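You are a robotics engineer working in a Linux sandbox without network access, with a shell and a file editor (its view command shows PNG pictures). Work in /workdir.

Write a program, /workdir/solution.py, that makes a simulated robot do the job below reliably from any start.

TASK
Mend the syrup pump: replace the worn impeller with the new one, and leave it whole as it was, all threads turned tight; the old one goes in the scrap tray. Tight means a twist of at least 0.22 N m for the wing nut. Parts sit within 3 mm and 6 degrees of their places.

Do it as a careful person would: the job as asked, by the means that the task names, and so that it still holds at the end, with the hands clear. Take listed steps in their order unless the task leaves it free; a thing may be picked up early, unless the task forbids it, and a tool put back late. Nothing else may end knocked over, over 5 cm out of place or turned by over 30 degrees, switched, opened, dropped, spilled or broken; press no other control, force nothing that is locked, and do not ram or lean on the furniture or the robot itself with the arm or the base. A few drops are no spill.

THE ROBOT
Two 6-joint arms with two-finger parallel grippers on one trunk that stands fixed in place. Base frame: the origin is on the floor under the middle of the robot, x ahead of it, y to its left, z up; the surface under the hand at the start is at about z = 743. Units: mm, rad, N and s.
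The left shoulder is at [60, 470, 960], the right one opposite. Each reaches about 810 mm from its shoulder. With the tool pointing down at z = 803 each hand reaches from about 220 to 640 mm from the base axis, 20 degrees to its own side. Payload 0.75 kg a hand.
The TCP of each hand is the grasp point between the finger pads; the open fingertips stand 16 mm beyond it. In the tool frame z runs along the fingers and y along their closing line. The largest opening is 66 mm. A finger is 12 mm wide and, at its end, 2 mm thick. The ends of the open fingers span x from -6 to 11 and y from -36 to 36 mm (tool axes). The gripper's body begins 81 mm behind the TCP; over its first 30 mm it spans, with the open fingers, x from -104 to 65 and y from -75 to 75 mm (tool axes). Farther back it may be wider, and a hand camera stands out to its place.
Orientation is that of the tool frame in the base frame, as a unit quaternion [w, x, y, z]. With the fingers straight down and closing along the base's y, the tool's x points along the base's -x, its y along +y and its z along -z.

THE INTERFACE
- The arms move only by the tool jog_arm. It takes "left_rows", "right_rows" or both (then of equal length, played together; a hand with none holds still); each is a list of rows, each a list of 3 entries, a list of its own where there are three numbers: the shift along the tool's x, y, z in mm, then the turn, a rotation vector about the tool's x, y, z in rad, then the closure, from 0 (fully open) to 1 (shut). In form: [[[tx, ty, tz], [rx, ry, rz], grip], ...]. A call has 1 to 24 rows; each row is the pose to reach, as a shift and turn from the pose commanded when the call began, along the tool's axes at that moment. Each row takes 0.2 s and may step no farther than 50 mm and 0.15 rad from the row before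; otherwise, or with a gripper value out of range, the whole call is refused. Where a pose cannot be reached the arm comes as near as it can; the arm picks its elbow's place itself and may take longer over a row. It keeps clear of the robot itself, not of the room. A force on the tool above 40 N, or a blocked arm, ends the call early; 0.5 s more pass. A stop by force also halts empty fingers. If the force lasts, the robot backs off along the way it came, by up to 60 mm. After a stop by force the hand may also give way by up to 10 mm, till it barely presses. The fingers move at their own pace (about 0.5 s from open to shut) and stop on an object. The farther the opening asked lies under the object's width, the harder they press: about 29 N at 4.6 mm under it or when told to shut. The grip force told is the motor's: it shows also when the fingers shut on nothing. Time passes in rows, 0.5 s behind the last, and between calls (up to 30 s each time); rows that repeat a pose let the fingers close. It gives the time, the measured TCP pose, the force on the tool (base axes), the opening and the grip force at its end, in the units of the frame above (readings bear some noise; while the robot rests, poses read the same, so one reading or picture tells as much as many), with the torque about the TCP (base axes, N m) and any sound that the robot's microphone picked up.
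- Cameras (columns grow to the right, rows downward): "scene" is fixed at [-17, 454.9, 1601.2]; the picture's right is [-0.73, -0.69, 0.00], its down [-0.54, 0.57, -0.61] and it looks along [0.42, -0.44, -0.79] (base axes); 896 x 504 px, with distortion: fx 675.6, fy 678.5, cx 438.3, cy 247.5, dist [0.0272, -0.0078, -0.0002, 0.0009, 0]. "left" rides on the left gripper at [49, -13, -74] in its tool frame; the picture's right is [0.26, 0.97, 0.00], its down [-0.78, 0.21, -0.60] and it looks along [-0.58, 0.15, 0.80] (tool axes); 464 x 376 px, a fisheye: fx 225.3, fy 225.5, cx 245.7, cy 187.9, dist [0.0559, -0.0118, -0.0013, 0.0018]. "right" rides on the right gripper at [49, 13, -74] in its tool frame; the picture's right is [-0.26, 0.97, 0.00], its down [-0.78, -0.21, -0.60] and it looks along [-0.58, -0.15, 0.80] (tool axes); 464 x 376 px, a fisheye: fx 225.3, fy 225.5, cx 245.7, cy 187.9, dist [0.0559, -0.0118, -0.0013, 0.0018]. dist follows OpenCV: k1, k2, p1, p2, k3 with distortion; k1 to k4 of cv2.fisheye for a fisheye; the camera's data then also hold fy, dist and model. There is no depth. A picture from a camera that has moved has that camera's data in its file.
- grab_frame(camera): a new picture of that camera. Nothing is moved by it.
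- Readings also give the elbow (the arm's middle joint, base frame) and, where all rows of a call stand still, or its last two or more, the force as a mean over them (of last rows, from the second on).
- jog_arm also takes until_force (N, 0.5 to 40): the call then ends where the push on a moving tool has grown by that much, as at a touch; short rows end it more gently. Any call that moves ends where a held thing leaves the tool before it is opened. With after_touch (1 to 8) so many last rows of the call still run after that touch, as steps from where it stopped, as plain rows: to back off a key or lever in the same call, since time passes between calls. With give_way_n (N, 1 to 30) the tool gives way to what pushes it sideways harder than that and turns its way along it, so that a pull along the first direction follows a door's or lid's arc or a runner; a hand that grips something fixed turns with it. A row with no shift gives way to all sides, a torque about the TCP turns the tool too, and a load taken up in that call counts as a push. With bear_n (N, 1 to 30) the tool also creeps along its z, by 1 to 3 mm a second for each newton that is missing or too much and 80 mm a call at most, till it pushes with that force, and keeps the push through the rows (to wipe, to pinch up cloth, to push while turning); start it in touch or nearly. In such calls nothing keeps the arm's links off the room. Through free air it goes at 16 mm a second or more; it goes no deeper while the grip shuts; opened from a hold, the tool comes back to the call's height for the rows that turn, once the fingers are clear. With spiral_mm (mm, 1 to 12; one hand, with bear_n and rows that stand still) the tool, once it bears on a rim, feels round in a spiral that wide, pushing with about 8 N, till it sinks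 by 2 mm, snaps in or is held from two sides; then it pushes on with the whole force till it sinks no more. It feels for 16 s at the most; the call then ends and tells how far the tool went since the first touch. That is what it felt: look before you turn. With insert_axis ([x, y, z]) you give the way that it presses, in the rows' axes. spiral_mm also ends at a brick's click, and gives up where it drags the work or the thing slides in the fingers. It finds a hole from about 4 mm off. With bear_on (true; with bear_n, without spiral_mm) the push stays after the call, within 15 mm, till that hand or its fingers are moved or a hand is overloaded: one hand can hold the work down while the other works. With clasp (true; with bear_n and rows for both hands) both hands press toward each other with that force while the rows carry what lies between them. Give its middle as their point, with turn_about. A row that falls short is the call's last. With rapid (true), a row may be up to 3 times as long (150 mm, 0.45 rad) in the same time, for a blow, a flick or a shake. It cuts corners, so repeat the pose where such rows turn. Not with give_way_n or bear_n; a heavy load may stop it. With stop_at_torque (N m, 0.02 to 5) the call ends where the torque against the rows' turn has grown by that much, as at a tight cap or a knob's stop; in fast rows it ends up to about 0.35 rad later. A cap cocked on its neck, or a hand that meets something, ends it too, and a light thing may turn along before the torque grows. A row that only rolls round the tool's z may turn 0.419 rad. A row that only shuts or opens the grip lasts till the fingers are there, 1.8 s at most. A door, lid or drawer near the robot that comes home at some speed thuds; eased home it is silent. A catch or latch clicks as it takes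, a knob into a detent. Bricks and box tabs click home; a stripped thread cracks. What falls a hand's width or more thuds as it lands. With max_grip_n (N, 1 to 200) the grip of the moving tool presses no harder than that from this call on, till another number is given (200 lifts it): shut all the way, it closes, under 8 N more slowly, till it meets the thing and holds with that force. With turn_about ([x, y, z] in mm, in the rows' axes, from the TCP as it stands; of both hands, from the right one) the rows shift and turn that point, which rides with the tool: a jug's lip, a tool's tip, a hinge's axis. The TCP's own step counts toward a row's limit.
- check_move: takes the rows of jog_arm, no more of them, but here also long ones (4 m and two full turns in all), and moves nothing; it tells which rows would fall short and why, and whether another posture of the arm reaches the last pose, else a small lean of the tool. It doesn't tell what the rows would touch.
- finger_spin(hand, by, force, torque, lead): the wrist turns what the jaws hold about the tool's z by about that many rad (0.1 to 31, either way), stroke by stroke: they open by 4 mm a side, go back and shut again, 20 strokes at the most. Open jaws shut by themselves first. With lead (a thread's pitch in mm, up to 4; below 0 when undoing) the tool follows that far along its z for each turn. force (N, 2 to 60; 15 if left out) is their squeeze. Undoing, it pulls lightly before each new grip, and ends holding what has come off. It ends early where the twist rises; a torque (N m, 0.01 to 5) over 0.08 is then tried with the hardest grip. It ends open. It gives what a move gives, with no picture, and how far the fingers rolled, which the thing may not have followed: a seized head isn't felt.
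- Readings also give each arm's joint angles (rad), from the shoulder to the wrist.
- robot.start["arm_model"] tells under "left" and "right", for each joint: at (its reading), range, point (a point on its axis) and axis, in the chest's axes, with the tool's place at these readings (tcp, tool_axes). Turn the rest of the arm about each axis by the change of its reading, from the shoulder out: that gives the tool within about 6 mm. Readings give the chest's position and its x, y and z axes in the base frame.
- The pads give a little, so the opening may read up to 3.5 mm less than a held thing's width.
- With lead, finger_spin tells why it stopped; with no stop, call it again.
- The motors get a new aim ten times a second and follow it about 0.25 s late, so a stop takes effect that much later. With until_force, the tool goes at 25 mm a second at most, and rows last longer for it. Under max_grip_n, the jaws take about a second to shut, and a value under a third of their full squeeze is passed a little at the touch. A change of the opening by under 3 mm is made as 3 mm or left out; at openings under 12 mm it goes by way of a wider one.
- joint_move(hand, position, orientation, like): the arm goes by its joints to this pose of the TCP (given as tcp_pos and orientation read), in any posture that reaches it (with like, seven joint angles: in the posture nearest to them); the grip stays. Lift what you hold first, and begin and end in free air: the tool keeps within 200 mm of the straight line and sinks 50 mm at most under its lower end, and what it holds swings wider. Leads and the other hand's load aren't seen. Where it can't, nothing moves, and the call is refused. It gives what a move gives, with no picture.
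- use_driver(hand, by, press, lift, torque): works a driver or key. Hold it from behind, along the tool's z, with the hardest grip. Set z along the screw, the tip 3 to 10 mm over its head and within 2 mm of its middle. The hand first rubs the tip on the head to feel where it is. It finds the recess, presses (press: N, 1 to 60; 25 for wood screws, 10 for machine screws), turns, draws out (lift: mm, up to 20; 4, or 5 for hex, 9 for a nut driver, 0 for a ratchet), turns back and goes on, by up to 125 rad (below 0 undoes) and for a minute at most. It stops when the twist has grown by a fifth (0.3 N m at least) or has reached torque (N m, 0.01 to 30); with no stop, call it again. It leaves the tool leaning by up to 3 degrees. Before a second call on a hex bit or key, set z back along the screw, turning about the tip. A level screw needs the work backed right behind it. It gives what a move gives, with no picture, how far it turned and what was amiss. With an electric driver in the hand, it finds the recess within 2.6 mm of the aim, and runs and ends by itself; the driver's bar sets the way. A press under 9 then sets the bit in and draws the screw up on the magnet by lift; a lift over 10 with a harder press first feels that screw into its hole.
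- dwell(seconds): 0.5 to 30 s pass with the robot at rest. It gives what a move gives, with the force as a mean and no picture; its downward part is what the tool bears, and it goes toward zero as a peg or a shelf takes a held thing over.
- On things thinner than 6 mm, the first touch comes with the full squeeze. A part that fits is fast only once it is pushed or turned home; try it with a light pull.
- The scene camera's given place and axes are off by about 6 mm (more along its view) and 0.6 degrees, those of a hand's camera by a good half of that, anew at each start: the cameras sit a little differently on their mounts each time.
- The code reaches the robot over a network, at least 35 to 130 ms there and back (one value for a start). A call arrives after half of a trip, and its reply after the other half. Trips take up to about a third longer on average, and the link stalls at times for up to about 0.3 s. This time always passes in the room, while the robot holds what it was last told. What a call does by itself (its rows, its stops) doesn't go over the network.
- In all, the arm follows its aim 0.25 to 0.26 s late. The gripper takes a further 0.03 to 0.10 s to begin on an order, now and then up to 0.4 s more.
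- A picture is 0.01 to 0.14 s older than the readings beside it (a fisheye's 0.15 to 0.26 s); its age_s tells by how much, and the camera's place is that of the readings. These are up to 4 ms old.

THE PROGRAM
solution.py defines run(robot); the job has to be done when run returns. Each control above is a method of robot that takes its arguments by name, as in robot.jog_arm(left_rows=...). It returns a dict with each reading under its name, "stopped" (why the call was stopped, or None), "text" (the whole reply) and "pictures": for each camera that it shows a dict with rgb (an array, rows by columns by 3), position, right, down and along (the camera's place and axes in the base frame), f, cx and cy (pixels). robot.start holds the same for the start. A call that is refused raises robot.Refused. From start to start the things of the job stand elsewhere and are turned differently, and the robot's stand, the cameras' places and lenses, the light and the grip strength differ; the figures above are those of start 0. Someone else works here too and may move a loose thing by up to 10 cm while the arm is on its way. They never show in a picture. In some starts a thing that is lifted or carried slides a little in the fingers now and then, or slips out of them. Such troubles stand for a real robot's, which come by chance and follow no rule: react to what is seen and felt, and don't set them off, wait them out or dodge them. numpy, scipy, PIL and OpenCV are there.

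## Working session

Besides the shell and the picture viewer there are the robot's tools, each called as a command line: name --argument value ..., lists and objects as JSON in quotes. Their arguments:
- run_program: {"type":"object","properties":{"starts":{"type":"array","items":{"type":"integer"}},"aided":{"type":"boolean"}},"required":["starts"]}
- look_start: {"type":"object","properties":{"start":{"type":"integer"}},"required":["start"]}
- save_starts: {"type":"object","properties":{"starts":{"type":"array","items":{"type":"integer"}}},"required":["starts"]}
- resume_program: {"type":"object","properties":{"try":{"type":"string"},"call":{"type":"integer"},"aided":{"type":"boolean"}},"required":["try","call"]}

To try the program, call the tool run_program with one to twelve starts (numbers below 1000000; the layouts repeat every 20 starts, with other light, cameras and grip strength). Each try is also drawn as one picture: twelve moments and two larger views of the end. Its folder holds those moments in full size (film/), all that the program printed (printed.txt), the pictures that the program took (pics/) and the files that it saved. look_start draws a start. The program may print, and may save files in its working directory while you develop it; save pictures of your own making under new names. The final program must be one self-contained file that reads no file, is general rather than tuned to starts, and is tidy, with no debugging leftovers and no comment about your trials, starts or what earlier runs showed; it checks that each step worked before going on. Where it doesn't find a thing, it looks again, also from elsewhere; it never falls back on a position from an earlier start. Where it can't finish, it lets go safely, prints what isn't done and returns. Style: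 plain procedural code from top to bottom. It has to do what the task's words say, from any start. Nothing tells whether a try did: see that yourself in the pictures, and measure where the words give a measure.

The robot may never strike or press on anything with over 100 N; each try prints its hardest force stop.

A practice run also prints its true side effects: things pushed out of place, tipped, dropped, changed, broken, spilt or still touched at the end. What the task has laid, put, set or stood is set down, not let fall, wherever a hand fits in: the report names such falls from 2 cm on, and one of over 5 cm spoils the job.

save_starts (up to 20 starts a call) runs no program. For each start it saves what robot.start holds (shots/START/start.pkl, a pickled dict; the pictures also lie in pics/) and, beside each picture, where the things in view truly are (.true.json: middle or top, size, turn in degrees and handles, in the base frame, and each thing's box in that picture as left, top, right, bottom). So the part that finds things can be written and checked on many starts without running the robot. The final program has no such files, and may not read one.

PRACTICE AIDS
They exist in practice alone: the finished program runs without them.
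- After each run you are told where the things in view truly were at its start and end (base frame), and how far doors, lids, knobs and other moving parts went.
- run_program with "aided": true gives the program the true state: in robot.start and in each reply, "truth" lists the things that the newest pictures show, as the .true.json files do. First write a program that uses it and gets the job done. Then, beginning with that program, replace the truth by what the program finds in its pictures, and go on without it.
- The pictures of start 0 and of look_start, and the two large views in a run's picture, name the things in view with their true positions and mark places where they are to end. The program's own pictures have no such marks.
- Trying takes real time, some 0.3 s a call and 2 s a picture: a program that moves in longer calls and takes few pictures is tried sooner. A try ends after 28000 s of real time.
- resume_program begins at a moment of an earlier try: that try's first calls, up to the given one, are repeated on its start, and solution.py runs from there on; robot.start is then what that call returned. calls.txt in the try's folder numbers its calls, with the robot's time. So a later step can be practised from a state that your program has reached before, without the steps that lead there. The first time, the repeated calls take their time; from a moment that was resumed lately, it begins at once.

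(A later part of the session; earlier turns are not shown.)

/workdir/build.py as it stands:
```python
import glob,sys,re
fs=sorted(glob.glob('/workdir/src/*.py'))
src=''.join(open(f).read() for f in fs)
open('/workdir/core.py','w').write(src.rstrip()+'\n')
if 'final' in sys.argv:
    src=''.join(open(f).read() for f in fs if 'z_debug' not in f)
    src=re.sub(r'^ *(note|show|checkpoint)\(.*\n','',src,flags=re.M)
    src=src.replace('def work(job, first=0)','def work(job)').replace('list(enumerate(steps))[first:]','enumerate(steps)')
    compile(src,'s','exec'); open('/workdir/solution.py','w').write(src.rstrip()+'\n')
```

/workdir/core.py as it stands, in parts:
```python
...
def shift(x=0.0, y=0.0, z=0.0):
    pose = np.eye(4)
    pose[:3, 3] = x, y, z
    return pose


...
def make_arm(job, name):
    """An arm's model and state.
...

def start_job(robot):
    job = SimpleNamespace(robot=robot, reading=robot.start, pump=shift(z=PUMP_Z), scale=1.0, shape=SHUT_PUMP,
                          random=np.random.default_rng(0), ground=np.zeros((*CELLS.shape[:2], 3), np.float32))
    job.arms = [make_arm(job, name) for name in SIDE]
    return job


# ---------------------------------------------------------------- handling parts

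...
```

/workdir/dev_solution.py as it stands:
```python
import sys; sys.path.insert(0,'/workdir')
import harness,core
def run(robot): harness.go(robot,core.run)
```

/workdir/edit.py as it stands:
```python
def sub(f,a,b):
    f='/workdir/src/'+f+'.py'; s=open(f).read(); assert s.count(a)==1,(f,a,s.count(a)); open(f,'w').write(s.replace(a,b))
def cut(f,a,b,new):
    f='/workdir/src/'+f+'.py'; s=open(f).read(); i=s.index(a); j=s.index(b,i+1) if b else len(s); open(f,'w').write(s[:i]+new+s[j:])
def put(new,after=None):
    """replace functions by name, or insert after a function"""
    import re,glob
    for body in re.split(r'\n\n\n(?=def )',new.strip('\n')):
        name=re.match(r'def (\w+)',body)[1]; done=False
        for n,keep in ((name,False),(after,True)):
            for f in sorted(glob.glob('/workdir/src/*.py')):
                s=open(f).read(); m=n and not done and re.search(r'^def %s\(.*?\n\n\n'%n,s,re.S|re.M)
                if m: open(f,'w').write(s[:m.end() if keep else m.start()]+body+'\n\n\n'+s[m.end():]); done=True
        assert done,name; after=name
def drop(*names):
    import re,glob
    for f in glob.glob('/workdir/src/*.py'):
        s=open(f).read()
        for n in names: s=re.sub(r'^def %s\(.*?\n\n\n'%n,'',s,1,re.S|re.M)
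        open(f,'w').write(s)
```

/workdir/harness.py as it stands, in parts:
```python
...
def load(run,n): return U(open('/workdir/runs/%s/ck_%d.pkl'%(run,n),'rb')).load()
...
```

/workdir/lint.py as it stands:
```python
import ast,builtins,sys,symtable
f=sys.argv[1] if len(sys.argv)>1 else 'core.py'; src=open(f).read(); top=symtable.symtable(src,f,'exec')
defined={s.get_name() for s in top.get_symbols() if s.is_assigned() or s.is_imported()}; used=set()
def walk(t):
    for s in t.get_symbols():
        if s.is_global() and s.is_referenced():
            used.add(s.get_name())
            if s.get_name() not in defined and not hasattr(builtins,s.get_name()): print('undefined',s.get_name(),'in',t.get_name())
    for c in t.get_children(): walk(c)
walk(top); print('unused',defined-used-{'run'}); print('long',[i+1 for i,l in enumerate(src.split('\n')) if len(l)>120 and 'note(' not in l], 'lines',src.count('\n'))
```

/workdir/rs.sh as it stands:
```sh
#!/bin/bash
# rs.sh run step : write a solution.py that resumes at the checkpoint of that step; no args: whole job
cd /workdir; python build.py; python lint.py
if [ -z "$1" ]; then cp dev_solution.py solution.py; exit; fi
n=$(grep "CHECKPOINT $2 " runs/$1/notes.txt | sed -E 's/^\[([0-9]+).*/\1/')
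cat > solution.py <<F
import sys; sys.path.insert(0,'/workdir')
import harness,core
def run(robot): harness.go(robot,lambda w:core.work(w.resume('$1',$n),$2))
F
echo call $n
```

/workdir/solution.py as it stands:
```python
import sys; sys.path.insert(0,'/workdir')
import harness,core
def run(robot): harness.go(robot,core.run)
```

run_program --starts '[84,85,86,87,88,89,90,91,96,97,100,181]'

```text
start 84: the program ran to its end; ended at 0 s after 0 calls; force stops 0; side effects: none; picture: runs/039_start84/film.png
truly, at the start (base frame, mm): syrup pump middle [381.0, -40.0, 798.0], turned -55.0 degrees; new impeller middle [415.0, -428.0, 772.0], turned 173.0 degrees; pump cover middle [353.0, -60.0, 852.0], turned -55.0 degrees; wing nut middle [390.0, -34.0, 855.0], turned -55.0 degrees; wing nut middle [289.0, -42.0, 855.0], turned -55.0 degrees; wing nut middle [347.0, -125.0, 855.0], turned -55.0 degrees; scrap tray top [453.0, 285.0, 747.0], turned -116.0 degrees; scrap tray middle [453.0, 285.0, 755.0], turned -116.0 degrees
truly, at the end (base frame, mm): syrup pump middle [381.0, -40.0, 798.0], turned -55.0 degrees; new impeller middle [415.0, -428.0, 772.0], turned 173.0 degrees; pump cover middle [353.0, -60.0, 852.0], turned -55.0 degrees; wing nut middle [390.0, -34.0, 855.0], turned -55.0 degrees; wing nut middle [289.0, -42.0, 855.0], turned -55.0 degrees; wing nut middle [347.0, -125.0, 855.0], turned -55.0 degrees; scrap tray top [453.0, 285.0, 747.0], turned -116.0 degrees; scrap tray middle [453.0, 285.0, 755.0], turned -116.0 degrees
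EXC AttributeError("'types.SimpleNamespace' object has no attribute 'sightings'")

start 85: the program ran to its end; ended at 0 s after 0 calls; force stops 0; side effects: none; picture: runs/039_start85/film.png
truly, at the start (base frame, mm): syrup pump middle [365.0, -175.0, 804.0], turned -77.0 degrees; new impeller middle [296.0, -416.0, 778.0], turned 179.0 degrees; pump cover middle [331.0, -183.0, 860.0], turned -77.0 degrees; wing nut middle [376.0, -172.0, 863.0], turned 149.0 degrees; wing nut middle [277.0, -142.0, 863.0], turned 22.0 degrees; wing nut middle [300.0, -243.0, 864.0], turned 135.0 degrees; scrap tray top [361.0, 161.0, 752.0], turned -82.0 degrees; scrap tray middle [361.0, 161.0, 761.0], turned -82.0 degrees; deli cup middle [630.0, 160.0, 784.0], turned 7.0 degrees; pump leaflet middle [686.0, -135.0, 880.0], turned -96.0 degrees; drip insert middle [222.0, 347.0, 760.0], turned -75.0 degrees; spares board middle [391.0, -502.0, 752.0], turned -79.0 degrees
truly, at the end (base frame, mm): syrup pump middle [365.0, -175.0, 804.0], turned -77.0 degrees; new impeller middle [296.0, -416.0, 778.0], turned 179.0 degrees; pump cover middle [331.0, -183.0, 860.0], turned -77.0 degrees; wing nut middle [376.0, -172.0, 863.0], turned 149.0 degrees; wing nut middle [277.0, -142.0, 863.0], turned 22.0 degrees; wing nut middle [300.0, -243.0, 864.0], turned 135.0 degrees; scrap tray top [361.0, 161.0, 752.0], turned -82.0 degrees; scrap tray middle [361.0, 161.0, 761.0], turned -82.0 degrees; deli cup middle [630.0, 160.0, 784.0], turned 7.0 degrees; pump leaflet middle [686.0, -135.0, 880.0], turned -96.0 degrees; drip insert middle [222.0, 347.0, 760.0], turned -75.0 degrees; spares board middle [391.0, -502.0, 752.0], turned -79.0 degrees
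EXC AttributeError("'types.SimpleNamespace' object has no attribute 'sightings'")

start 86: the program ran to its end; ended at 0 s after 0 calls; force stops 0; side effects: none; picture: runs/039_start86/film.png
truly, at the start (base frame, mm): syrup pump middle [388.0, -187.0, 807.0], turned -119.0 degrees; new impeller middle [500.0, -397.0, 781.0], turned 161.0 degrees; pump cover middle [356.0, -170.0, 865.0], turned -119.0 degrees; wing nut middle [398.0, -193.0, 869.0], turned 164.0 degrees; wing nut middle [343.0, -101.0, 868.0], turned -119.0 degrees; wing nut middle [291.0, -195.0, 868.0], turned -21.0 degrees; scrap tray top [472.0, 147.0, 754.0], turned -76.0 degrees; spares board middle [454.0, -452.0, 754.0], turned -80.0 degrees; scrap tray middle [472.0, 147.0, 763.0], turned -76.0 degrees; pump leaflet middle [723.0, -150.0, 885.0], turned -87.0 degrees; drip insert middle [304.0, 367.0, 762.0], turned -76.0 degrees
truly, at the end (base frame, mm): syrup pump middle [388.0, -187.0, 807.0], turned -119.0 degrees; new impeller middle [500.0, -397.0, 781.0], turned 161.0 degrees; pump cover middle [356.0, -170.0, 865.0], turned -119.0 degrees; wing nut middle [398.0, -193.0, 869.0], turned 164.0 degrees; wing nut middle [343.0, -101.0, 868.0], turned -119.0 degrees; wing nut middle [291.0, -195.0, 868.0], turned -21.0 degrees; scrap tray top [472.0, 147.0, 754.0], turned -76.0 degrees; spares board middle [454.0, -452.0, 754.0], turned -80.0 degrees; scrap tray middle [472.0, 147.0, 763.0], turned -76.0 degrees; pump leaflet middle [723.0, -150.0, 885.0], turned -87.0 degrees; drip insert middle [304.0, 367.0, 762.0], turned -76.0 degrees
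EXC AttributeError("'types.SimpleNamespace' object has no attribute 'sightings'")

start 87: the program ran to its end; ended at 0 s after 0 calls; force stops 0; side effects: none; picture: runs/039_start87/film.png
truly, at the start (base frame, mm): syrup pump middle [357.0, -135.0, 796.0], turned -62.0 degrees; new impeller middle [338.0, -493.0, 768.0], turned 41.0 degrees; pump cover middle [324.0, -153.0, 855.0], turned -62.0 degrees; wing nut middle [368.0, -130.0, 858.0], turned -62.0 degrees; wing nut middle [258.0, -126.0, 860.0], turned -130.0 degrees; wing nut middle [309.0, -223.0, 858.0], turned -62.0 degrees; scrap tray top [411.0, 187.0, 741.0], turned -89.0 degrees; scrap tray middle [411.0, 187.0, 750.0], turned -89.0 degrees; spares board middle [316.0, -433.0, 740.0], turned -79.0 degrees; pump leaflet middle [628.0, -120.0, 866.0], turned -92.0 degrees; deli cup middle [661.0, 153.0, 774.0], turned -3.0 degrees; drip insert middle [290.0, 405.0, 748.0], turned -85.0 degrees
truly, at the end (base frame, mm): syrup pump middle [357.0, -135.0, 796.0], turned -62.0 degrees; new impeller middle [338.0, -493.0, 768.0], turned 41.0 degrees; pump cover middle [324.0, -153.0, 855.0], turned -62.0 degrees; wing nut middle [368.0, -130.0, 858.0], turned -62.0 degrees; wing nut middle [258.0, -126.0, 860.0], turned -130.0 degrees; wing nut middle [309.0, -223.0, 858.0], turned -62.0 degrees; scrap tray top [411.0, 187.0, 741.0], turned -89.0 degrees; scrap tray middle [411.0, 187.0, 750.0], turned -89.0 degrees; spares board middle [316.0, -433.0, 740.0], turned -79.0 degrees; pump leaflet middle [628.0, -120.0, 866.0], turned -92.0 degrees; deli cup middle [661.0, 153.0, 774.0], turned -3.0 degrees; drip insert middle [290.0, 405.0, 748.0], turned -85.0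 degrees
EXC AttributeError("'types.SimpleNamespace' object has no attribute 'sightings'")

start 88: the program ran to its end; ended at 0 s after 0 calls; force stops 0; side effects: none; picture: runs/039_start88/film.png
truly, at the start (base frame, mm): syrup pump middle [425.0, -175.0, 791.0], turned -79.0 degrees; new impeller middle [440.0, -535.0, 765.0], turned -31.0 degrees; pump cover middle [390.0, -182.0, 849.0], turned -79.0 degrees; wing nut middle [437.0, -172.0, 854.0], turned -177.0 degrees; wing nut middle [335.0, -138.0, 854.0], turned -173.0 degrees; wing nut middle [356.0, -243.0, 853.0], turned -139.0 degrees; scrap tray top [496.0, 105.0, 737.0], turned -106.0 degrees; scrap tray middle [496.0, 105.0, 745.0], turned -106.0 degrees; spares board middle [439.0, -502.0, 738.0], turned -90.0 degrees; drip insert middle [361.0, 325.0, 746.0], turned -83.0 degrees
truly, at the end (base frame, mm): syrup pump middle [425.0, -175.0, 791.0], turned -79.0 degrees; new impeller middle [440.0, -535.0, 765.0], turned -31.0 degrees; pump cover middle [390.0, -182.0, 849.0], turned -79.0 degrees; wing nut middle [437.0, -172.0, 854.0], turned -177.0 degrees; wing nut middle [335.0, -138.0, 854.0], turned -173.0 degrees; wing nut middle [356.0, -243.0, 853.0], turned -139.0 degrees; scrap tray top [496.0, 105.0, 737.0], turned -106.0 degrees; scrap tray middle [496.0, 105.0, 745.0], turned -106.0 degrees; spares board middle [439.0, -502.0, 738.0], turned -90.0 degrees; drip insert middle [361.0, 325.0, 746.0], turned -83.0 degrees
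EXC AttributeError("'types.SimpleNamespace' object has no attribute 'sightings'")

start 89: the program ran to its end; ended at 0 s after 0 calls; force stops 0; side effects: none; picture: runs/039_start89/film.png
truly, at the start (base frame, mm): syrup pump middle [389.0, -125.0, 796.0], turned -85.0 degrees; new impeller middle [457.0, -437.0, 770.0], turned 17.0 degrees; pump cover middle [354.0, -129.0, 854.0], turned -85.0 degrees; wing nut middle [401.0, -124.0, 857.0], turned -150.0 degrees; wing nut middle [304.0, -80.0, 857.0], turned 43.0 degrees; wing nut middle [314.0, -186.0, 857.0], turned 94.0 degrees; scrap tray top [488.0, 65.0, 743.0], turned -99.0 degrees; scrap tray middle [488.0, 65.0, 752.0], turned -99.0 degrees; drip insert middle [378.0, 310.0, 752.0], turned -86.0 degrees; spares board middle [406.0, -523.0, 743.0], turned -97.0 degrees
truly, at the end (base frame, mm): syrup pump middle [389.0, -125.0, 796.0], turned -85.0 degrees; new impeller middle [457.0, -437.0, 770.0], turned 17.0 degrees; pump cover middle [354.0, -129.0, 854.0], turned -85.0 degrees; wing nut middle [401.0, -124.0, 857.0], turned -150.0 degrees; wing nut middle [304.0, -80.0, 857.0], turned 43.0 degrees; wing nut middle [314.0, -186.0, 857.0], turned 94.0 degrees; scrap tray top [488.0, 65.0, 743.0], turned -99.0 degrees; scrap tray middle [488.0, 65.0, 752.0], turned -99.0 degrees; drip insert middle [378.0, 310.0, 752.0], turned -86.0 degrees; spares board middle [406.0, -523.0, 743.0], turned -97.0 degrees
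EXC AttributeError("'types.SimpleNamespace' object has no attribute 'sightings'")

start 90: the program ran to its end; ended at 0 s after 0 calls; force stops 0; side effects: none; picture: runs/039_start90/film.png
truly, at the start (base frame, mm): syrup pump middle [401.0, -183.0, 791.0], turned -74.0 degrees; new impeller middle [449.0, -413.0, 762.0], turned -61.0 degrees; pump cover middle [365.0, -193.0, 851.0], turned -74.0 degrees; wing nut middle [413.0, -179.0, 856.0], turned -84.0 degrees; wing nut middle [305.0, -152.0, 853.0], turned -74.0 degrees; wing nut middle [336.0, -259.0, 853.0], turned -74.0 degrees; scrap tray top [482.0, 102.0, 735.0], turned -110.0 degrees; scrap tray middle [482.0, 102.0, 743.0], turned -110.0 degrees; spares board middle [413.0, -475.0, 735.0], turned -99.0 degrees
truly, at the end (base frame, mm): syrup pump middle [401.0, -183.0, 791.0], turned -74.0 degrees; new impeller middle [449.0, -413.0, 762.0], turned -61.0 degrees; pump cover middle [365.0, -193.0, 851.0], turned -74.0 degrees; wing nut middle [413.0, -179.0, 856.0], turned -84.0 degrees; wing nut middle [305.0, -152.0, 853.0], turned -74.0 degrees; wing nut middle [336.0, -259.0, 853.0], turned -74.0 degrees; scrap tray top [482.0, 102.0, 735.0], turned -110.0 degrees; scrap tray middle [482.0, 102.0, 743.0], turned -110.0 degrees; spares board middle [413.0, -475.0, 735.0], turned -99.0 degrees
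EXC AttributeError("'types.SimpleNamespace' object has no attribute 'sightings'")

start 91: the program ran to its end; ended at 0 s after 0 calls; force stops 0; side effects: none; picture: runs/039_start91/film.png
truly, at the start (base frame, mm): syrup pump middle [416.0, -119.0, 799.0], turned -67.0 degrees; new impeller middle [274.0, -428.0, 774.0], turned 104.0 degrees; pump cover middle [385.0, -132.0, 854.0], turned -67.0 degrees; wing nut middle [426.0, -114.0, 856.0], turned -67.0 degrees; wing nut middle [326.0, -103.0, 857.0], turned -165.0 degrees; wing nut middle [366.0, -195.0, 857.0], turned -93.0 degrees; scrap tray top [421.0, 126.0, 749.0], turned -75.0 degrees; scrap tray middle [421.0, 126.0, 758.0], turned -75.0 degrees; drip insert middle [359.0, 349.0, 757.0], turned -88.0 degrees; spares board middle [332.0, -512.0, 749.0], turned -104.0 degrees
truly, at the end (base frame, mm): syrup pump middle [416.0, -119.0, 799.0], turned -67.0 degrees; new impeller middle [274.0, -428.0, 774.0], turned 104.0 degrees; pump cover middle [385.0, -132.0, 854.0], turned -67.0 degrees; wing nut middle [426.0, -114.0, 856.0], turned -67.0 degrees; wing nut middle [326.0, -103.0, 857.0], turned -165.0 degrees; wing nut middle [366.0, -195.0, 857.0], turned -93.0 degrees; scrap tray top [421.0, 126.0, 749.0], turned -75.0 degrees; scrap tray middle [421.0, 126.0, 758.0], turned -75.0 degrees; drip insert middle [359.0, 349.0, 757.0], turned -88.0 degrees; spares board middle [332.0, -512.0, 749.0], turned -104.0 degrees
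EXC AttributeError("'types.SimpleNamespace' object has no attribute 'sightings'")

start 96: the program ran to its end; ended at 0 s after 0 calls; force stops 0; side effects: none; picture: runs/039_start96/film.png
truly, at the start (base frame, mm): syrup pump middle [357.0, -81.0, 792.0], turned -88.0 degrees; new impeller middle [310.0, -363.0, 765.0], turned 54.0 degrees; pump cover middle [322.0, -82.0, 848.0], turned -88.0 degrees; wing nut middle [369.0, -80.0, 852.0], turned 161.0 degrees; wing nut middle [276.0, -31.0, 851.0], turned -88.0 degrees; wing nut middle [280.0, -136.0, 851.0], turned -88.0 degrees; scrap tray top [352.0, 133.0, 740.0], turned -113.0 degrees; spares board middle [284.0, -331.0, 739.0], turned -89.0 degrees; scrap tray middle [352.0, 133.0, 749.0], turned -113.0 degrees; pump leaflet middle [659.0, -201.0, 874.0], turned -81.0 degrees
truly, at the end (base frame, mm): syrup pump middle [357.0, -81.0, 792.0], turned -88.0 degrees; new impeller middle [310.0, -363.0, 765.0], turned 54.0 degrees; pump cover middle [322.0, -82.0, 848.0], turned -88.0 degrees; wing nut middle [369.0, -80.0, 852.0], turned 161.0 degrees; wing nut middle [276.0, -31.0, 851.0], turned -88.0 degrees; wing nut middle [280.0, -136.0, 851.0], turned -88.0 degrees; scrap tray top [352.0, 133.0, 740.0], turned -113.0 degrees; spares board middle [284.0, -331.0, 739.0], turned -89.0 degrees; scrap tray middle [352.0, 133.0, 749.0], turned -113.0 degrees; pump leaflet middle [659.0, -201.0, 874.0], turned -81.0 degrees
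EXC AttributeError("'types.SimpleNamespace' object has no attribute 'sightings'")

start 97: the program ran to its end; ended at 0 s after 0 calls; force stops 0; side effects: none; picture: runs/039_start97/film.png
truly, at the start (base frame, mm): syrup pump middle [410.0, 72.0, 784.0], turned -109.0 degrees; new impeller middle [432.0, -194.0, 758.0], turned 113.0 degrees; pump cover middle [378.0, 83.0, 838.0], turned -109.0 degrees; wing nut middle [420.0, 69.0, 841.0], turned -109.0 degrees; wing nut middle [354.0, 144.0, 841.0], turned -1.0 degrees; wing nut middle [322.0, 49.0, 842.0], turned -174.0 degrees; scrap tray top [450.0, 300.0, 734.0], turned -72.0 degrees; scrap tray middle [450.0, 300.0, 742.0], turned -72.0 degrees; spares board middle [445.0, -304.0, 734.0], turned -77.0 degrees; drip insert middle [294.0, 517.0, 743.0], turned -76.0 degrees
truly, at the end (base frame, mm): syrup pump middle [410.0, 72.0, 784.0], turned -109.0 degrees; new impeller middle [432.0, -194.0, 758.0], turned 113.0 degrees; pump cover middle [378.0, 83.0, 838.0], turned -109.0 degrees; wing nut middle [420.0, 69.0, 841.0], turned -109.0 degrees; wing nut middle [354.0, 144.0, 841.0], turned -1.0 degrees; wing nut middle [322.0, 49.0, 842.0], turned -174.0 degrees; scrap tray top [450.0, 300.0, 734.0], turned -72.0 degrees; scrap tray middle [450.0, 300.0, 742.0], turned -72.0 degrees; spares board middle [445.0, -304.0, 734.0], turned -77.0 degrees; drip insert middle [294.0, 517.0, 743.0], turned -76.0 degrees
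EXC AttributeError("'types.SimpleNamespace' object has no attribute 'sightings'")

start 100: the program ran to its end; ended at 0 s after 0 calls; force stops 0; side effects: none; picture: runs/039_start100/film.png
truly, at the start (base frame, mm): syrup pump middle [386.0, 30.0, 802.0], turned -135.0 degrees; new impeller middle [403.0, -369.0, 774.0], turned 15.0 degrees; pump cover middle [360.0, 56.0, 861.0], turned -135.0 degrees; wing nut middle [395.0, 22.0, 864.0], turned 71.0 degrees; wing nut middle [366.0, 127.0, 865.0], turned -155.0 degrees; wing nut middle [289.0, 50.0, 864.0], turned -135.0 degrees; scrap tray top [399.0, 278.0, 747.0], turned -95.0 degrees; scrap tray middle [399.0, 278.0, 755.0], turned -95.0 degrees; drip insert middle [267.0, 508.0, 755.0], turned -80.0 degrees; spares board middle [364.0, -323.0, 747.0], turned -79.0 degrees; pump leaflet middle [723.0, -12.0, 874.0], turned -93.0 degrees; deli cup middle [657.0, 287.0, 781.0], turned 2.0 degrees
truly, at the end (base frame, mm): syrup pump middle [386.0, 30.0, 802.0], turned -135.0 degrees; new impeller middle [403.0, -369.0, 774.0], turned 15.0 degrees; pump cover middle [360.0, 56.0, 861.0], turned -135.0 degrees; wing nut middle [395.0, 22.0, 864.0], turned 71.0 degrees; wing nut middle [366.0, 127.0, 865.0], turned -155.0 degrees; wing nut middle [289.0, 50.0, 864.0], turned -135.0 degrees; scrap tray top [399.0, 278.0, 747.0], turned -95.0 degrees; scrap tray middle [399.0, 278.0, 755.0], turned -95.0 degrees; drip insert middle [267.0, 508.0, 755.0], turned -80.0 degrees; spares board middle [364.0, -323.0, 747.0], turned -79.0 degrees; pump leaflet middle [723.0, -12.0, 874.0], turned -93.0 degrees; deli cup middle [657.0, 287.0, 781.0], turned 2.0 degrees
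EXC AttributeError("'types.SimpleNamespace' object has no attribute 'sightings'")

start 181: the program ran to its end; ended at 0 s after 0 calls; force stops 0; side effects: none; picture: runs/039_start181/film.png
truly, at the start (base frame, mm): syrup pump middle [300.0, -205.0, 794.0], turned -98.0 degrees; new impeller middle [380.0, -456.0, 770.0], turned 33.0 degrees; pump cover middle [267.0, -201.0, 847.0], turned -98.0 degrees; wing nut middle [311.0, -207.0, 851.0], turned -125.0 degrees; wing nut middle [233.0, -146.0, 850.0], turned -98.0 degrees; wing nut middle [220.0, -244.0, 851.0], turned 121.0 degrees; scrap tray top [393.0, 133.0, 745.0], turned -118.0 degrees; scrap tray middle [393.0, 133.0, 754.0], turned -118.0 degrees; spares board middle [347.0, -439.0, 745.0], turned -97.0 degrees; deli cup middle [660.0, 127.0, 778.0], turned -2.0 degrees; drip insert middle [284.0, 371.0, 754.0], turned -84.0 degrees; pump leaflet middle [681.0, -236.0, 880.0], turned -92.0 degrees
truly, at the end (base frame, mm): syrup pump middle [300.0, -205.0, 794.0], turned -98.0 degrees; new impeller middle [380.0, -456.0, 770.0], turned 33.0 degrees; pump cover middle [267.0, -201.0, 847.0], turned -98.0 degrees; wing nut middle [311.0, -207.0, 851.0], turned -125.0 degrees; wing nut middle [233.0, -146.0, 850.0], turned -98.0 degrees; wing nut middle [220.0, -244.0, 851.0], turned 121.0 degrees; scrap tray top [393.0, 133.0, 745.0], turned -118.0 degrees; scrap tray middle [393.0, 133.0, 754.0], turned -118.0 degrees; spares board middle [347.0, -439.0, 745.0], turned -97.0 degrees; deli cup middle [660.0, 127.0, 778.0], turned -2.0 degrees; drip insert middle [284.0, 371.0, 754.0], turned -84.0 degrees; pump leaflet middle [681.0, -236.0, 880.0], turned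 -92.0 degrees
EXC AttributeError("'types.SimpleNamespace' object has no attribute 'sightings'")
```

```bash
cd /workdir && python - <<'E'
from edit import *
put('''
def start_job(robot):
    job = SimpleNamespace(robot=robot, reading=robot.start, random=np.random.default_rng(0), sightings=[],
                          pump=shift(z=PUMP_Z), scale=1.0, shape=SHUT_PUMP,
                          ground=np.zeros((*CELLS.shape[:2], 3), np.float32))
    job.arms = [make_arm(job, name) for name in SIDE]
    return job
''')
E
./rs.sh; cat > smoke.py <<'E'
"""runs solution.py on a robot that never moves; must end in 'Gave up', not in an exception"""
import pickle,os,sys,runpy
st=pickle.load(open('/workdir/shots/2/start.pkl','rb')); st['stopped']=None
class R:
    start=st
    class Refused(Exception): pass
    def jog_arm(s,**k): return st
    def grab_frame(s,**k): return st
os.makedirs('/workdir/tmp/smoke_start2',exist_ok=True); os.chdir('/workdir/tmp/smoke_start2')
runpy.run_path('/workdir/solution.py')['run'](R())
E
timeout 300 python smoke.py | cut -c1-200; grep -v "mount\|drag" tmp/smoke_start2/notes.txt | head -14 | cut -c1-120
```

```text
unused {'VANE'}
long [] lines 1884
[0 0s] CHECKPOINT 0 find the pump
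[1 0s]   >> jog_arm {'arm_model': {'left': {'at': [1.06081, 0.34662, 0.00017, 1.03917, 0.00087, 1.76872, 1.05854], 'rang
[2 0s]   >> jog_arm {'arm_model': {'left': {'at': [1.06081, 0.34662, 0.00017, 1.03917, 0.00087, 1.76872, 1.05854], 'rang
[3 0s]   >> grab_frame {'arm_model': {'left': {'at': [1.06081, 0.34662, 0.00017, 1.03917, 0.00087, 1.76872, 1.05854], 'r
[4 0s]   >> grab_frame {'arm_model': {'left': {'at': [1.06081, 0.34662, 0.00017, 1.03917, 0.00087, 1.76872, 1.05854], 'r
[5 0s]   >> jog_arm {'arm_model': {'left': {'at': [1.06081, 0.34662, 0.00017, 1.03917, 0.00087, 1.76872, 1.05854], 'rang
[6 0s]   >> grab_frame {'arm_model': {'left': {'at': [1.06081, 0.34662, 0.00017, 1.03917, 0.00087, 1.76872, 1.05854], 'r
[7 0s]   >> grab_frame {'arm_model': {'left': {'at': [1.06081, 0.34662, 0.00017, 1.03917, 0.00087, 1.76872, 1.05854], 'r
[8 0s]   >> jog_arm {'arm_model': {'left': {'at': [1.06081, 0.34662, 0.00017, 1.03917, 0.00087, 1.76872, 1.05854], 'rang
[9 0s]   >> grab_frame {'arm_model': {'left': {'at': [1.06081, 0.34662, 0.00017, 1.03917, 0.00087, 1.76872, 1.05854], 'r
[10 0s]   >> grab_frame {'arm_model': {'left': {'at': [1.06081, 0.34662, 0.00017, 1.03917, 0.00087, 1.76872, 1.05854], '
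[11 0s]   >> jog_arm {'arm_model': {'left': {'at': [1.06081, 0.34662, 0.00017, 1.03917, 0.00087, 1.76872, 1.05854], 'ran
[12 0s]   >> jog_arm {'arm_model': {'left': {'at': [1.06081, 0.34662, 0.00017, 1.03917, 0.00087, 1.76872, 1.05854], 'ran
[13 0s]   >> jog_arm {'arm_model': {'left': {'at': [1.06081, 0.34662, 0.00017, 1.03917, 0.00087, 1.76872, 1.05854], 'ran
```

```bash
cd /workdir && grep -E "TROUBLE|Error|sight|CHECK" tmp/smoke_start2/notes.txt | cut -c1-100 | (head -8; echo ...; tail -3)
```

```text
[0 0s] CHECKPOINT 0 find the pump
[18 0s] sight right 0.507 [-17.342  -4.356   1.629   0.014   0.02    0.005]
[20 0s] sight right 0.503 [ 0.136 -0.388  0.64   0.003  0.002  0.001]
[22 0s] sight right 0.505 [-0.121  0.147 -0.237 -0.001 -0.001 -0.   ]
[24 0s] sight right 0.506 [-0.079  0.109 -0.178 -0.001 -0.001 -0.   ]
[26 0s] sight right 0.506 [-0.063  0.087 -0.154 -0.    -0.001 -0.   ]
[28 0s] sight right 0.506 [-0.053  0.075 -0.133 -0.    -0.    -0.   ]
[28 0s] CHECKPOINT 1 calibrate the left arm
...
```

run_program --starts '[184,185,186,187,188,189,190,191,196,197,200,201]'

```text
start 184: the program ran to its end; ended at 1470 s after 901 calls; force stops 0; side effects: none; picture: runs/040_start184/film.png
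truly, at the start (base frame, mm): syrup pump middle [381.0, -40.0, 798.0], turned -55.0 degrees; new impeller middle [415.0, -428.0, 772.0], turned 173.0 degrees; pump cover middle [353.0, -59.0, 852.0], turned -55.0 degrees; wing nut middle [390.0, -34.0, 855.0], turned -55.0 degrees; wing nut middle [289.0, -42.0, 855.0], turned -55.0 degrees; wing nut middle [347.0, -125.0, 855.0], turned -55.0 degrees; scrap tray top [453.0, 285.0, 747.0], turned -116.0 degrees; scrap tray middle [453.0, 285.0, 755.0], turned -116.0 degrees; drip insert middle [335.0, 469.0, 755.0], turned -80.0 degrees
truly, at the end (base frame, mm): syrup pump middle [381.0, -41.0, 798.0], turned -55.0 degrees; pump cover middle [352.0, -60.0, 852.0], turned -55.0 degrees; wing nut middle [390.0, -35.0, 855.0], turned -129.0 degrees; wing nut middle [289.0, -43.0, 855.0], turned -113.0 degrees; wing nut middle [346.0, -126.0, 855.0], turned -132.0 degrees; worn impeller middle [450.0, 290.0, 768.0], turned -17.0 degrees; scrap tray top [453.0, 285.0, 747.0], turned -116.0 degrees; drip insert middle [335.0, 469.0, 755.0], turned -80.0 degrees; spares board middle [431.0, -395.0, 747.0], turned -87.0 degrees; scrap tray middle [453.0, 285.0, 755.0], turned -116.0 degrees

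start 185: the program ran to its end; ended at 1317 s after 845 calls; force stops 0; side effects: none; picture: runs/040_start185/film.png
truly, at the start (base frame, mm): syrup pump middle [365.0, -175.0, 804.0], turned -77.0 degrees; new impeller middle [296.0, -416.0, 778.0], turned 179.0 degrees; pump cover middle [331.0, -183.0, 860.0], turned -77.0 degrees; wing nut middle [376.0, -172.0, 863.0], turned 149.0 degrees; wing nut middle [277.0, -142.0, 863.0], turned 22.0 degrees; wing nut middle [300.0, -243.0, 864.0], turned 135.0 degrees; scrap tray top [361.0, 161.0, 752.0], turned -82.0 degrees; scrap tray middle [361.0, 161.0, 761.0], turned -82.0 degrees; spares board middle [391.0, -502.0, 752.0], turned -79.0 degrees; deli cup middle [630.0, 160.0, 784.0], turned 7.0 degrees; pump leaflet middle [686.0, -135.0, 880.0], turned -96.0 degrees; drip insert middle [222.0, 347.0, 760.0], turned -75.0 degrees
truly, at the end (base frame, mm): syrup pump middle [365.0, -175.0, 804.0], turned -77.0 degrees; pump cover middle [331.0, -182.0, 860.0], turned -77.0 degrees; wing nut middle [376.0, -172.0, 863.0], turned 112.0 degrees; wing nut middle [276.0, -142.0, 863.0], turned -58.0 degrees; wing nut middle [300.0, -243.0, 863.0], turned -59.0 degrees; worn impeller middle [364.0, 167.0, 774.0], turned -58.0 degrees; scrap tray top [361.0, 160.0, 752.0], turned -82.0 degrees; spares board middle [391.0, -502.0, 752.0], turned -79.0 degrees

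start 186: the program ran to its end; ended at 1305 s after 763 calls; force stops 0; side effects: none; picture: runs/040_start186/film.png
truly, at the start (base frame, mm): syrup pump middle [388.0, -187.0, 807.0], turned -119.0 degrees; new impeller middle [500.0, -397.0, 781.0], turned 161.0 degrees; pump cover middle [356.0, -169.0, 865.0], turned -119.0 degrees; wing nut middle [398.0, -192.0, 869.0], turned 164.0 degrees; wing nut middle [343.0, -101.0, 868.0], turned -119.0 degrees; wing nut middle [292.0, -195.0, 868.0], turned -21.0 degrees; scrap tray top [472.0, 147.0, 754.0], turned -76.0 degrees; scrap tray middle [472.0, 147.0, 763.0], turned -76.0 degrees; spares board middle [454.0, -452.0, 754.0], turned -80.0 degrees
truly, at the end (base frame, mm): syrup pump middle [388.0, -187.0, 807.0], turned -119.0 degrees; pump cover middle [356.0, -170.0, 865.0], turned -119.0 degrees; wing nut middle [398.0, -192.0, 868.0], turned -142.0 degrees; wing nut middle [343.0, -101.0, 868.0], turned 104.0 degrees; wing nut middle [292.0, -195.0, 868.0], turned -76.0 degrees; worn impeller middle [479.0, 152.0, 777.0], turned -85.0 degrees; scrap tray top [472.0, 147.0, 754.0], turned -76.0 degrees; spares board middle [454.0, -452.0, 754.0], turned -80.0 degrees; drip insert middle [304.0, 367.0, 762.0], turned -76.0 degrees

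start 187: the program ran to its end; ended at 1381 s after 787 calls; force stops 0; side effects: none; picture: runs/040_start187/film.png
truly, at the start (base frame, mm): syrup pump middle [357.0, -135.0, 796.0], turned -62.0 degrees; new impeller middle [339.0, -493.0, 768.0], turned 41.0 degrees; pump cover middle [324.0, -153.0, 855.0], turned -62.0 degrees; wing nut middle [368.0, -129.0, 858.0], turned -62.0 degrees; wing nut middle [258.0, -125.0, 860.0], turned -130.0 degrees; wing nut middle [309.0, -223.0, 858.0], turned -62.0 degrees; scrap tray top [411.0, 187.0, 741.0], turned -89.0 degrees; scrap tray middle [411.0, 187.0, 750.0], turned -89.0 degrees; spares board middle [316.0, -432.0, 740.0], turned -79.0 degrees
truly, at the end (base frame, mm): syrup pump middle [357.0, -136.0, 796.0], turned -62.0 degrees; new impeller middle [312.0, -159.0, 832.0], turned 118.0 degrees; pump cover middle [323.0, -153.0, 855.0], turned -62.0 degrees; wing nut middle [368.0, -130.0, 858.0], turned 50.0 degrees; wing nut middle [257.0, -126.0, 858.0], turned 101.0 degrees; wing nut middle [309.0, -223.0, 858.0], turned 56.0 degrees; worn impeller middle [415.0, 190.0, 764.0], turned -31.0 degrees; scrap tray top [411.0, 187.0, 741.0], turned -89.0 degrees; spares board middle [316.0, -432.0, 740.0], turned -79.0 degrees; drip insert middle [290.0, 406.0, 748.0], turned -85.0 degrees

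start 188: the program ran to its end; ended at 1227 s after 740 calls; force stops 0; side effects: none; picture: runs/040_start188/film.png
truly, at the start (base frame, mm): syrup pump middle [425.0, -175.0, 791.0], turned -79.0 degrees; new impeller middle [440.0, -535.0, 765.0], turned -31.0 degrees; pump cover middle [390.0, -182.0, 849.0], turned -79.0 degrees; wing nut middle [437.0, -172.0, 854.0], turned -177.0 degrees; wing nut middle [335.0, -138.0, 854.0], turned -173.0 degrees; wing nut middle [356.0, -243.0, 853.0], turned -139.0 degrees; scrap tray top [497.0, 105.0, 737.0], turned -106.0 degrees; scrap tray middle [497.0, 105.0, 745.0], turned -106.0 degrees; drip insert middle [361.0, 325.0, 746.0], turned -83.0 degrees
truly, at the end (base frame, mm): syrup pump middle [425.0, -175.0, 791.0], turned -79.0 degrees; new impeller middle [375.0, -185.0, 826.0], turned 41.0 degrees; pump cover middle [389.0, -183.0, 849.0], turned -79.0 degrees; wing nut middle [436.0, -173.0, 852.0], turned 90.0 degrees; wing nut middle [335.0, -138.0, 852.0], turned 93.0 degrees; wing nut middle [356.0, -244.0, 852.0], turned 98.0 degrees; worn impeller middle [501.0, 108.0, 760.0], turned -48.0 degrees; scrap tray top [497.0, 105.0, 737.0], turned -107.0 degrees; spares board middle [439.0, -502.0, 738.0], turned -90.0 degrees; drip insert middle [361.0, 325.0, 746.0], turned -83.0 degrees

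start 189: the program ran to its end; ended at 1364 s after 827 calls; force stops 0; side effects: none; picture: runs/040_start189/film.png
truly, at the start (base frame, mm): syrup pump middle [389.0, -125.0, 796.0], turned -85.0 degrees; new impeller middle [457.0, -437.0, 770.0], turned 17.0 degrees; pump cover middle [354.0, -129.0, 854.0], turned -85.0 degrees; wing nut middle [401.0, -124.0, 857.0], turned -150.0 degrees; wing nut middle [305.0, -80.0, 857.0], turned 43.0 degrees; wing nut middle [314.0, -186.0, 857.0], turned 94.0 degrees; scrap tray top [488.0, 65.0, 743.0], turned -99.0 degrees; scrap tray middle [488.0, 65.0, 752.0], turned -99.0 degrees; drip insert middle [378.0, 311.0, 752.0], turned -86.0 degrees
truly, at the end (base frame, mm): syrup pump middle [389.0, -125.0, 796.0], turned -85.0 degrees; pump cover middle [354.0, -128.0, 854.0], turned -85.0 degrees; wing nut middle [401.0, -124.0, 856.0], turned 14.0 degrees; wing nut middle [314.0, -185.0, 856.0], turned 28.0 degrees; worn impeller middle [499.0, 61.0, 766.0], turned -56.0 degrees; scrap tray top [490.0, 63.0, 743.0], turned -99.0 degrees; spares board middle [406.0, -523.0, 743.0], turned -97.0 degrees; drip insert middle [378.0, 311.0, 752.0], turned -86.0 degrees

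start 190: the program ran to its end; ended at 1505 s after 880 calls; force stops 0; side effects: none; picture: runs/040_start190/film.png
truly, at the start (base frame, mm): syrup pump middle [401.0, -183.0, 791.0], turned -74.0 degrees; new impeller middle [449.0, -413.0, 762.0], turned -61.0 degrees; pump cover middle [365.0, -193.0, 851.0], turned -74.0 degrees; wing nut middle [413.0, -179.0, 856.0], turned -84.0 degrees; wing nut middle [305.0, -152.0, 853.0], turned -74.0 degrees; wing nut middle [336.0, -259.0, 853.0], turned -74.0 degrees; scrap tray top [482.0, 102.0, 735.0], turned -110.0 degrees; spares board middle [413.0, -475.0, 735.0], turned -99.0 degrees; scrap tray middle [482.0, 102.0, 743.0], turned -110.0 degrees; pump leaflet middle [753.0, -219.0, 865.0], turned -100.0 degrees
truly, at the end (base frame, mm): syrup pump middle [401.0, -183.0, 791.0], turned -74.0 degrees; new impeller middle [351.0, -197.0, 827.0], turned -14.0 degrees; pump cover middle [365.0, -192.0, 851.0], turned -74.0 degrees; wing nut middle [413.0, -179.0, 853.0], turned 20.0 degrees; wing nut middle [305.0, -152.0, 853.0], turned -151.0 degrees; wing nut middle [336.0, -259.0, 853.0], turned -168.0 degrees; worn impeller middle [489.0, 107.0, 758.0], turned -45.0 degrees; scrap tray top [484.0, 101.0, 735.0], turned -110.0 degrees; spares board middle [413.0, -475.0, 735.0], turned -99.0 degrees; drip insert middle [332.0, 368.0, 743.0], turned -81.0 degrees

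start 191: the program ran to its end; ended at 1522 s after 939 calls; force stops 0; side effects: none; picture: runs/040_start191/film.png
truly, at the start (base frame, mm): syrup pump middle [416.0, -119.0, 799.0], turned -67.0 degrees; new impeller middle [273.0, -428.0, 774.0], turned 104.0 degrees; pump cover middle [385.0, -132.0, 854.0], turned -67.0 degrees; wing nut middle [426.0, -114.0, 856.0], turned -67.0 degrees; wing nut middle [326.0, -103.0, 857.0], turned -165.0 degrees; wing nut middle [366.0, -195.0, 857.0], turned -93.0 degrees; scrap tray top [421.0, 126.0, 749.0], turned -75.0 degrees; scrap tray middle [421.0, 126.0, 758.0], turned -75.0 degrees; drip insert middle [360.0, 349.0, 757.0], turned -88.0 degrees; pump leaflet middle [680.0, -252.0, 884.0], turned -95.0 degrees; spares board middle [332.0, -512.0, 749.0], turned -104.0 degrees; deli cup middle [715.0, 76.0, 781.0], turned -6.0 degrees
truly, at the end (base frame, mm): syrup pump middle [415.0, -120.0, 799.0], turned -66.0 degrees; new impeller middle [372.0, -139.0, 832.0], turned 114.0 degrees; pump cover middle [384.0, -134.0, 853.0], turned -65.0 degrees; wing nut middle [425.0, -115.0, 856.0], turned -125.0 degrees; wing nut middle [325.0, -105.0, 856.0], turned 63.0 degrees; wing nut middle [366.0, -197.0, 856.0], turned 46.0 degrees; worn impeller middle [421.0, 130.0, 770.0], turned -32.0 degrees; scrap tray top [420.0, 126.0, 749.0], turned -75.0 degrees; spares board middle [332.0, -512.0, 749.0], turned -104.0 degrees; drip insert middle [360.0, 349.0, 757.0], turned -88.0 degrees

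start 196: the program ran to its end; ended at 1247 s after 771 calls; force stops 2, the hardest at 40 N; side effects: none; picture: runs/040_start196/film.png
truly, at the start (base frame, mm): syrup pump middle [357.0, -81.0, 792.0], turned -88.0 degrees; new impeller middle [310.0, -363.0, 765.0], turned 54.0 degrees; pump cover middle [322.0, -82.0, 848.0], turned -88.0 degrees; wing nut middle [369.0, -80.0, 852.0], turned 161.0 degrees; wing nut middle [276.0, -31.0, 851.0], turned -88.0 degrees; wing nut middle [280.0, -136.0, 851.0], turned -88.0 degrees; scrap tray top [352.0, 133.0, 740.0], turned -113.0 degrees; scrap tray middle [352.0, 133.0, 749.0], turned -113.0 degrees; spares board middle [284.0, -331.0, 739.0], turned -89.0 degrees; pump leaflet middle [659.0, -201.0, 874.0], turned -81.0 degrees; deli cup middle [643.0, 155.0, 771.0], turned -3.0 degrees; drip insert middle [274.0, 410.0, 748.0], turned -85.0 degrees
truly, at the end (base frame, mm): syrup pump middle [357.0, -81.0, 792.0], turned -88.0 degrees; pump cover middle [322.0, -83.0, 848.0], turned -88.0 degrees; wing nut middle [369.0, -80.0, 851.0], turned -10.0 degrees; wing nut middle [276.0, -32.0, 851.0], turned 5.0 degrees; wing nut middle [280.0, -136.0, 851.0], turned -1.0 degrees; worn impeller middle [357.0, 130.0, 762.0], turned -71.0 degrees; scrap tray top [354.0, 131.0, 740.0], turned -113.0 degrees; drip insert middle [274.0, 410.0, 748.0], turned -85.0 degrees; spares board middle [284.0, -331.0, 739.0], turned -89.0 degrees

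start 197: the program ran to its end; ended at 1351 s after 877 calls; force stops 0; side effects: none; picture: runs/040_start197/film.png
truly, at the start (base frame, mm): syrup pump middle [410.0, 72.0, 784.0], turned -109.0 degrees; new impeller middle [432.0, -194.0, 758.0], turned 113.0 degrees; pump cover middle [378.0, 83.0, 838.0], turned -109.0 degrees; wing nut middle [420.0, 69.0, 841.0], turned -109.0 degrees; wing nut middle [354.0, 144.0, 841.0], turned -1.0 degrees; wing nut middle [322.0, 49.0, 842.0], turned -174.0 degrees; scrap tray top [450.0, 300.0, 734.0], turned -72.0 degrees; scrap tray middle [450.0, 300.0, 742.0], turned -72.0 degrees; drip insert middle [294.0, 517.0, 743.0], turned -76.0 degrees; spares board middle [445.0, -304.0, 734.0], turned -77.0 degrees; deli cup middle [700.0, 325.0, 767.0], turned 6.0 degrees
truly, at the end (base frame, mm): syrup pump middle [409.0, 73.0, 784.0], turned -109.0 degrees; pump cover middle [378.0, 84.0, 838.0], turned -109.0 degrees; wing nut middle [419.0, 69.0, 841.0], turned 143.0 degrees; wing nut middle [354.0, 145.0, 841.0], turned -21.0 degrees; wing nut middle [321.0, 51.0, 841.0], turned -16.0 degrees; worn impeller middle [457.0, 302.0, 755.0], turned -80.0 degrees; scrap tray top [452.0, 299.0, 734.0], turned -72.0 degrees; scrap tray middle [452.0, 299.0, 742.0], turned -72.0 degrees; spares board middle [445.0, -304.0, 734.0], turned -77.0 degrees

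start 200: the program ran to its end; ended at 1344 s after 859 calls; force stops 0; side effects: none; picture: runs/040_start200/film.png
truly, at the start (base frame, mm): syrup pump middle [386.0, 30.0, 802.0], turned -135.0 degrees; new impeller middle [403.0, -369.0, 774.0], turned 15.0 degrees; pump cover middle [360.0, 56.0, 861.0], turned -135.0 degrees; wing nut middle [395.0, 22.0, 864.0], turned 71.0 degrees; wing nut middle [366.0, 127.0, 865.0], turned -155.0 degrees; wing nut middle [289.0, 50.0, 864.0], turned -135.0 degrees; scrap tray top [399.0, 278.0, 747.0], turned -95.0 degrees; scrap tray middle [399.0, 278.0, 755.0], turned -95.0 degrees; deli cup middle [657.0, 287.0, 781.0], turned 2.0 degrees; drip insert middle [267.0, 508.0, 755.0], turned -80.0 degrees; spares board middle [364.0, -323.0, 747.0], turned -79.0 degrees
truly, at the end (base frame, mm): syrup pump middle [386.0, 30.0, 802.0], turned -135.0 degrees; pump cover middle [360.0, 55.0, 861.0], turned -135.0 degrees; wing nut middle [395.0, 21.0, 864.0], turned -87.0 degrees; wing nut middle [367.0, 127.0, 864.0], turned 113.0 degrees; wing nut middle [289.0, 50.0, 864.0], turned -64.0 degrees; worn impeller middle [405.0, 279.0, 770.0], turned -109.0 degrees; scrap tray top [401.0, 276.0, 747.0], turned -95.0 degrees; drip insert middle [267.0, 508.0, 755.0], turned -80.0 degrees; spares board middle [364.0, -323.0, 747.0], turned -79.0 degrees; scrap tray middle [401.0, 276.0, 755.0], turned -95.0 degrees

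start 201: the program ran to its end; ended at 1511 s after 919 calls; force stops 1, the hardest at 41 N; side effects: none; picture: runs/040_start201/film.png
truly, at the start (base frame, mm): syrup pump middle [300.0, -205.0, 794.0], turned -98.0 degrees; new impeller middle [380.0, -456.0, 770.0], turned 33.0 degrees; pump cover middle [267.0, -201.0, 847.0], turned -98.0 degrees; wing nut middle [311.0, -207.0, 851.0], turned -125.0 degrees; wing nut middle [233.0, -146.0, 850.0], turned -98.0 degrees; wing nut middle [220.0, -244.0, 851.0], turned 121.0 degrees; scrap tray top [393.0, 133.0, 745.0], turned -118.0 degrees; scrap tray middle [393.0, 133.0, 754.0], turned -118.0 degrees; spares board middle [347.0, -439.0, 745.0], turned -97.0 degrees; pump leaflet middle [681.0, -236.0, 880.0], turned -92.0 degrees
truly, at the end (base frame, mm): syrup pump middle [299.0, -206.0, 794.0], turned -98.0 degrees; pump cover middle [267.0, -201.0, 847.0], turned -98.0 degrees; wing nut middle [310.0, -207.0, 850.0], turned -163.0 degrees; wing nut middle [232.0, -147.0, 850.0], turned -138.0 degrees; wing nut middle [219.0, -245.0, 850.0], turned 151.0 degrees; worn impeller middle [399.0, 137.0, 766.0], turned -86.0 degrees; scrap tray top [394.0, 132.0, 745.0], turned -118.0 degrees; spares board middle [347.0, -439.0, 745.0], turned -97.0 degrees
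```

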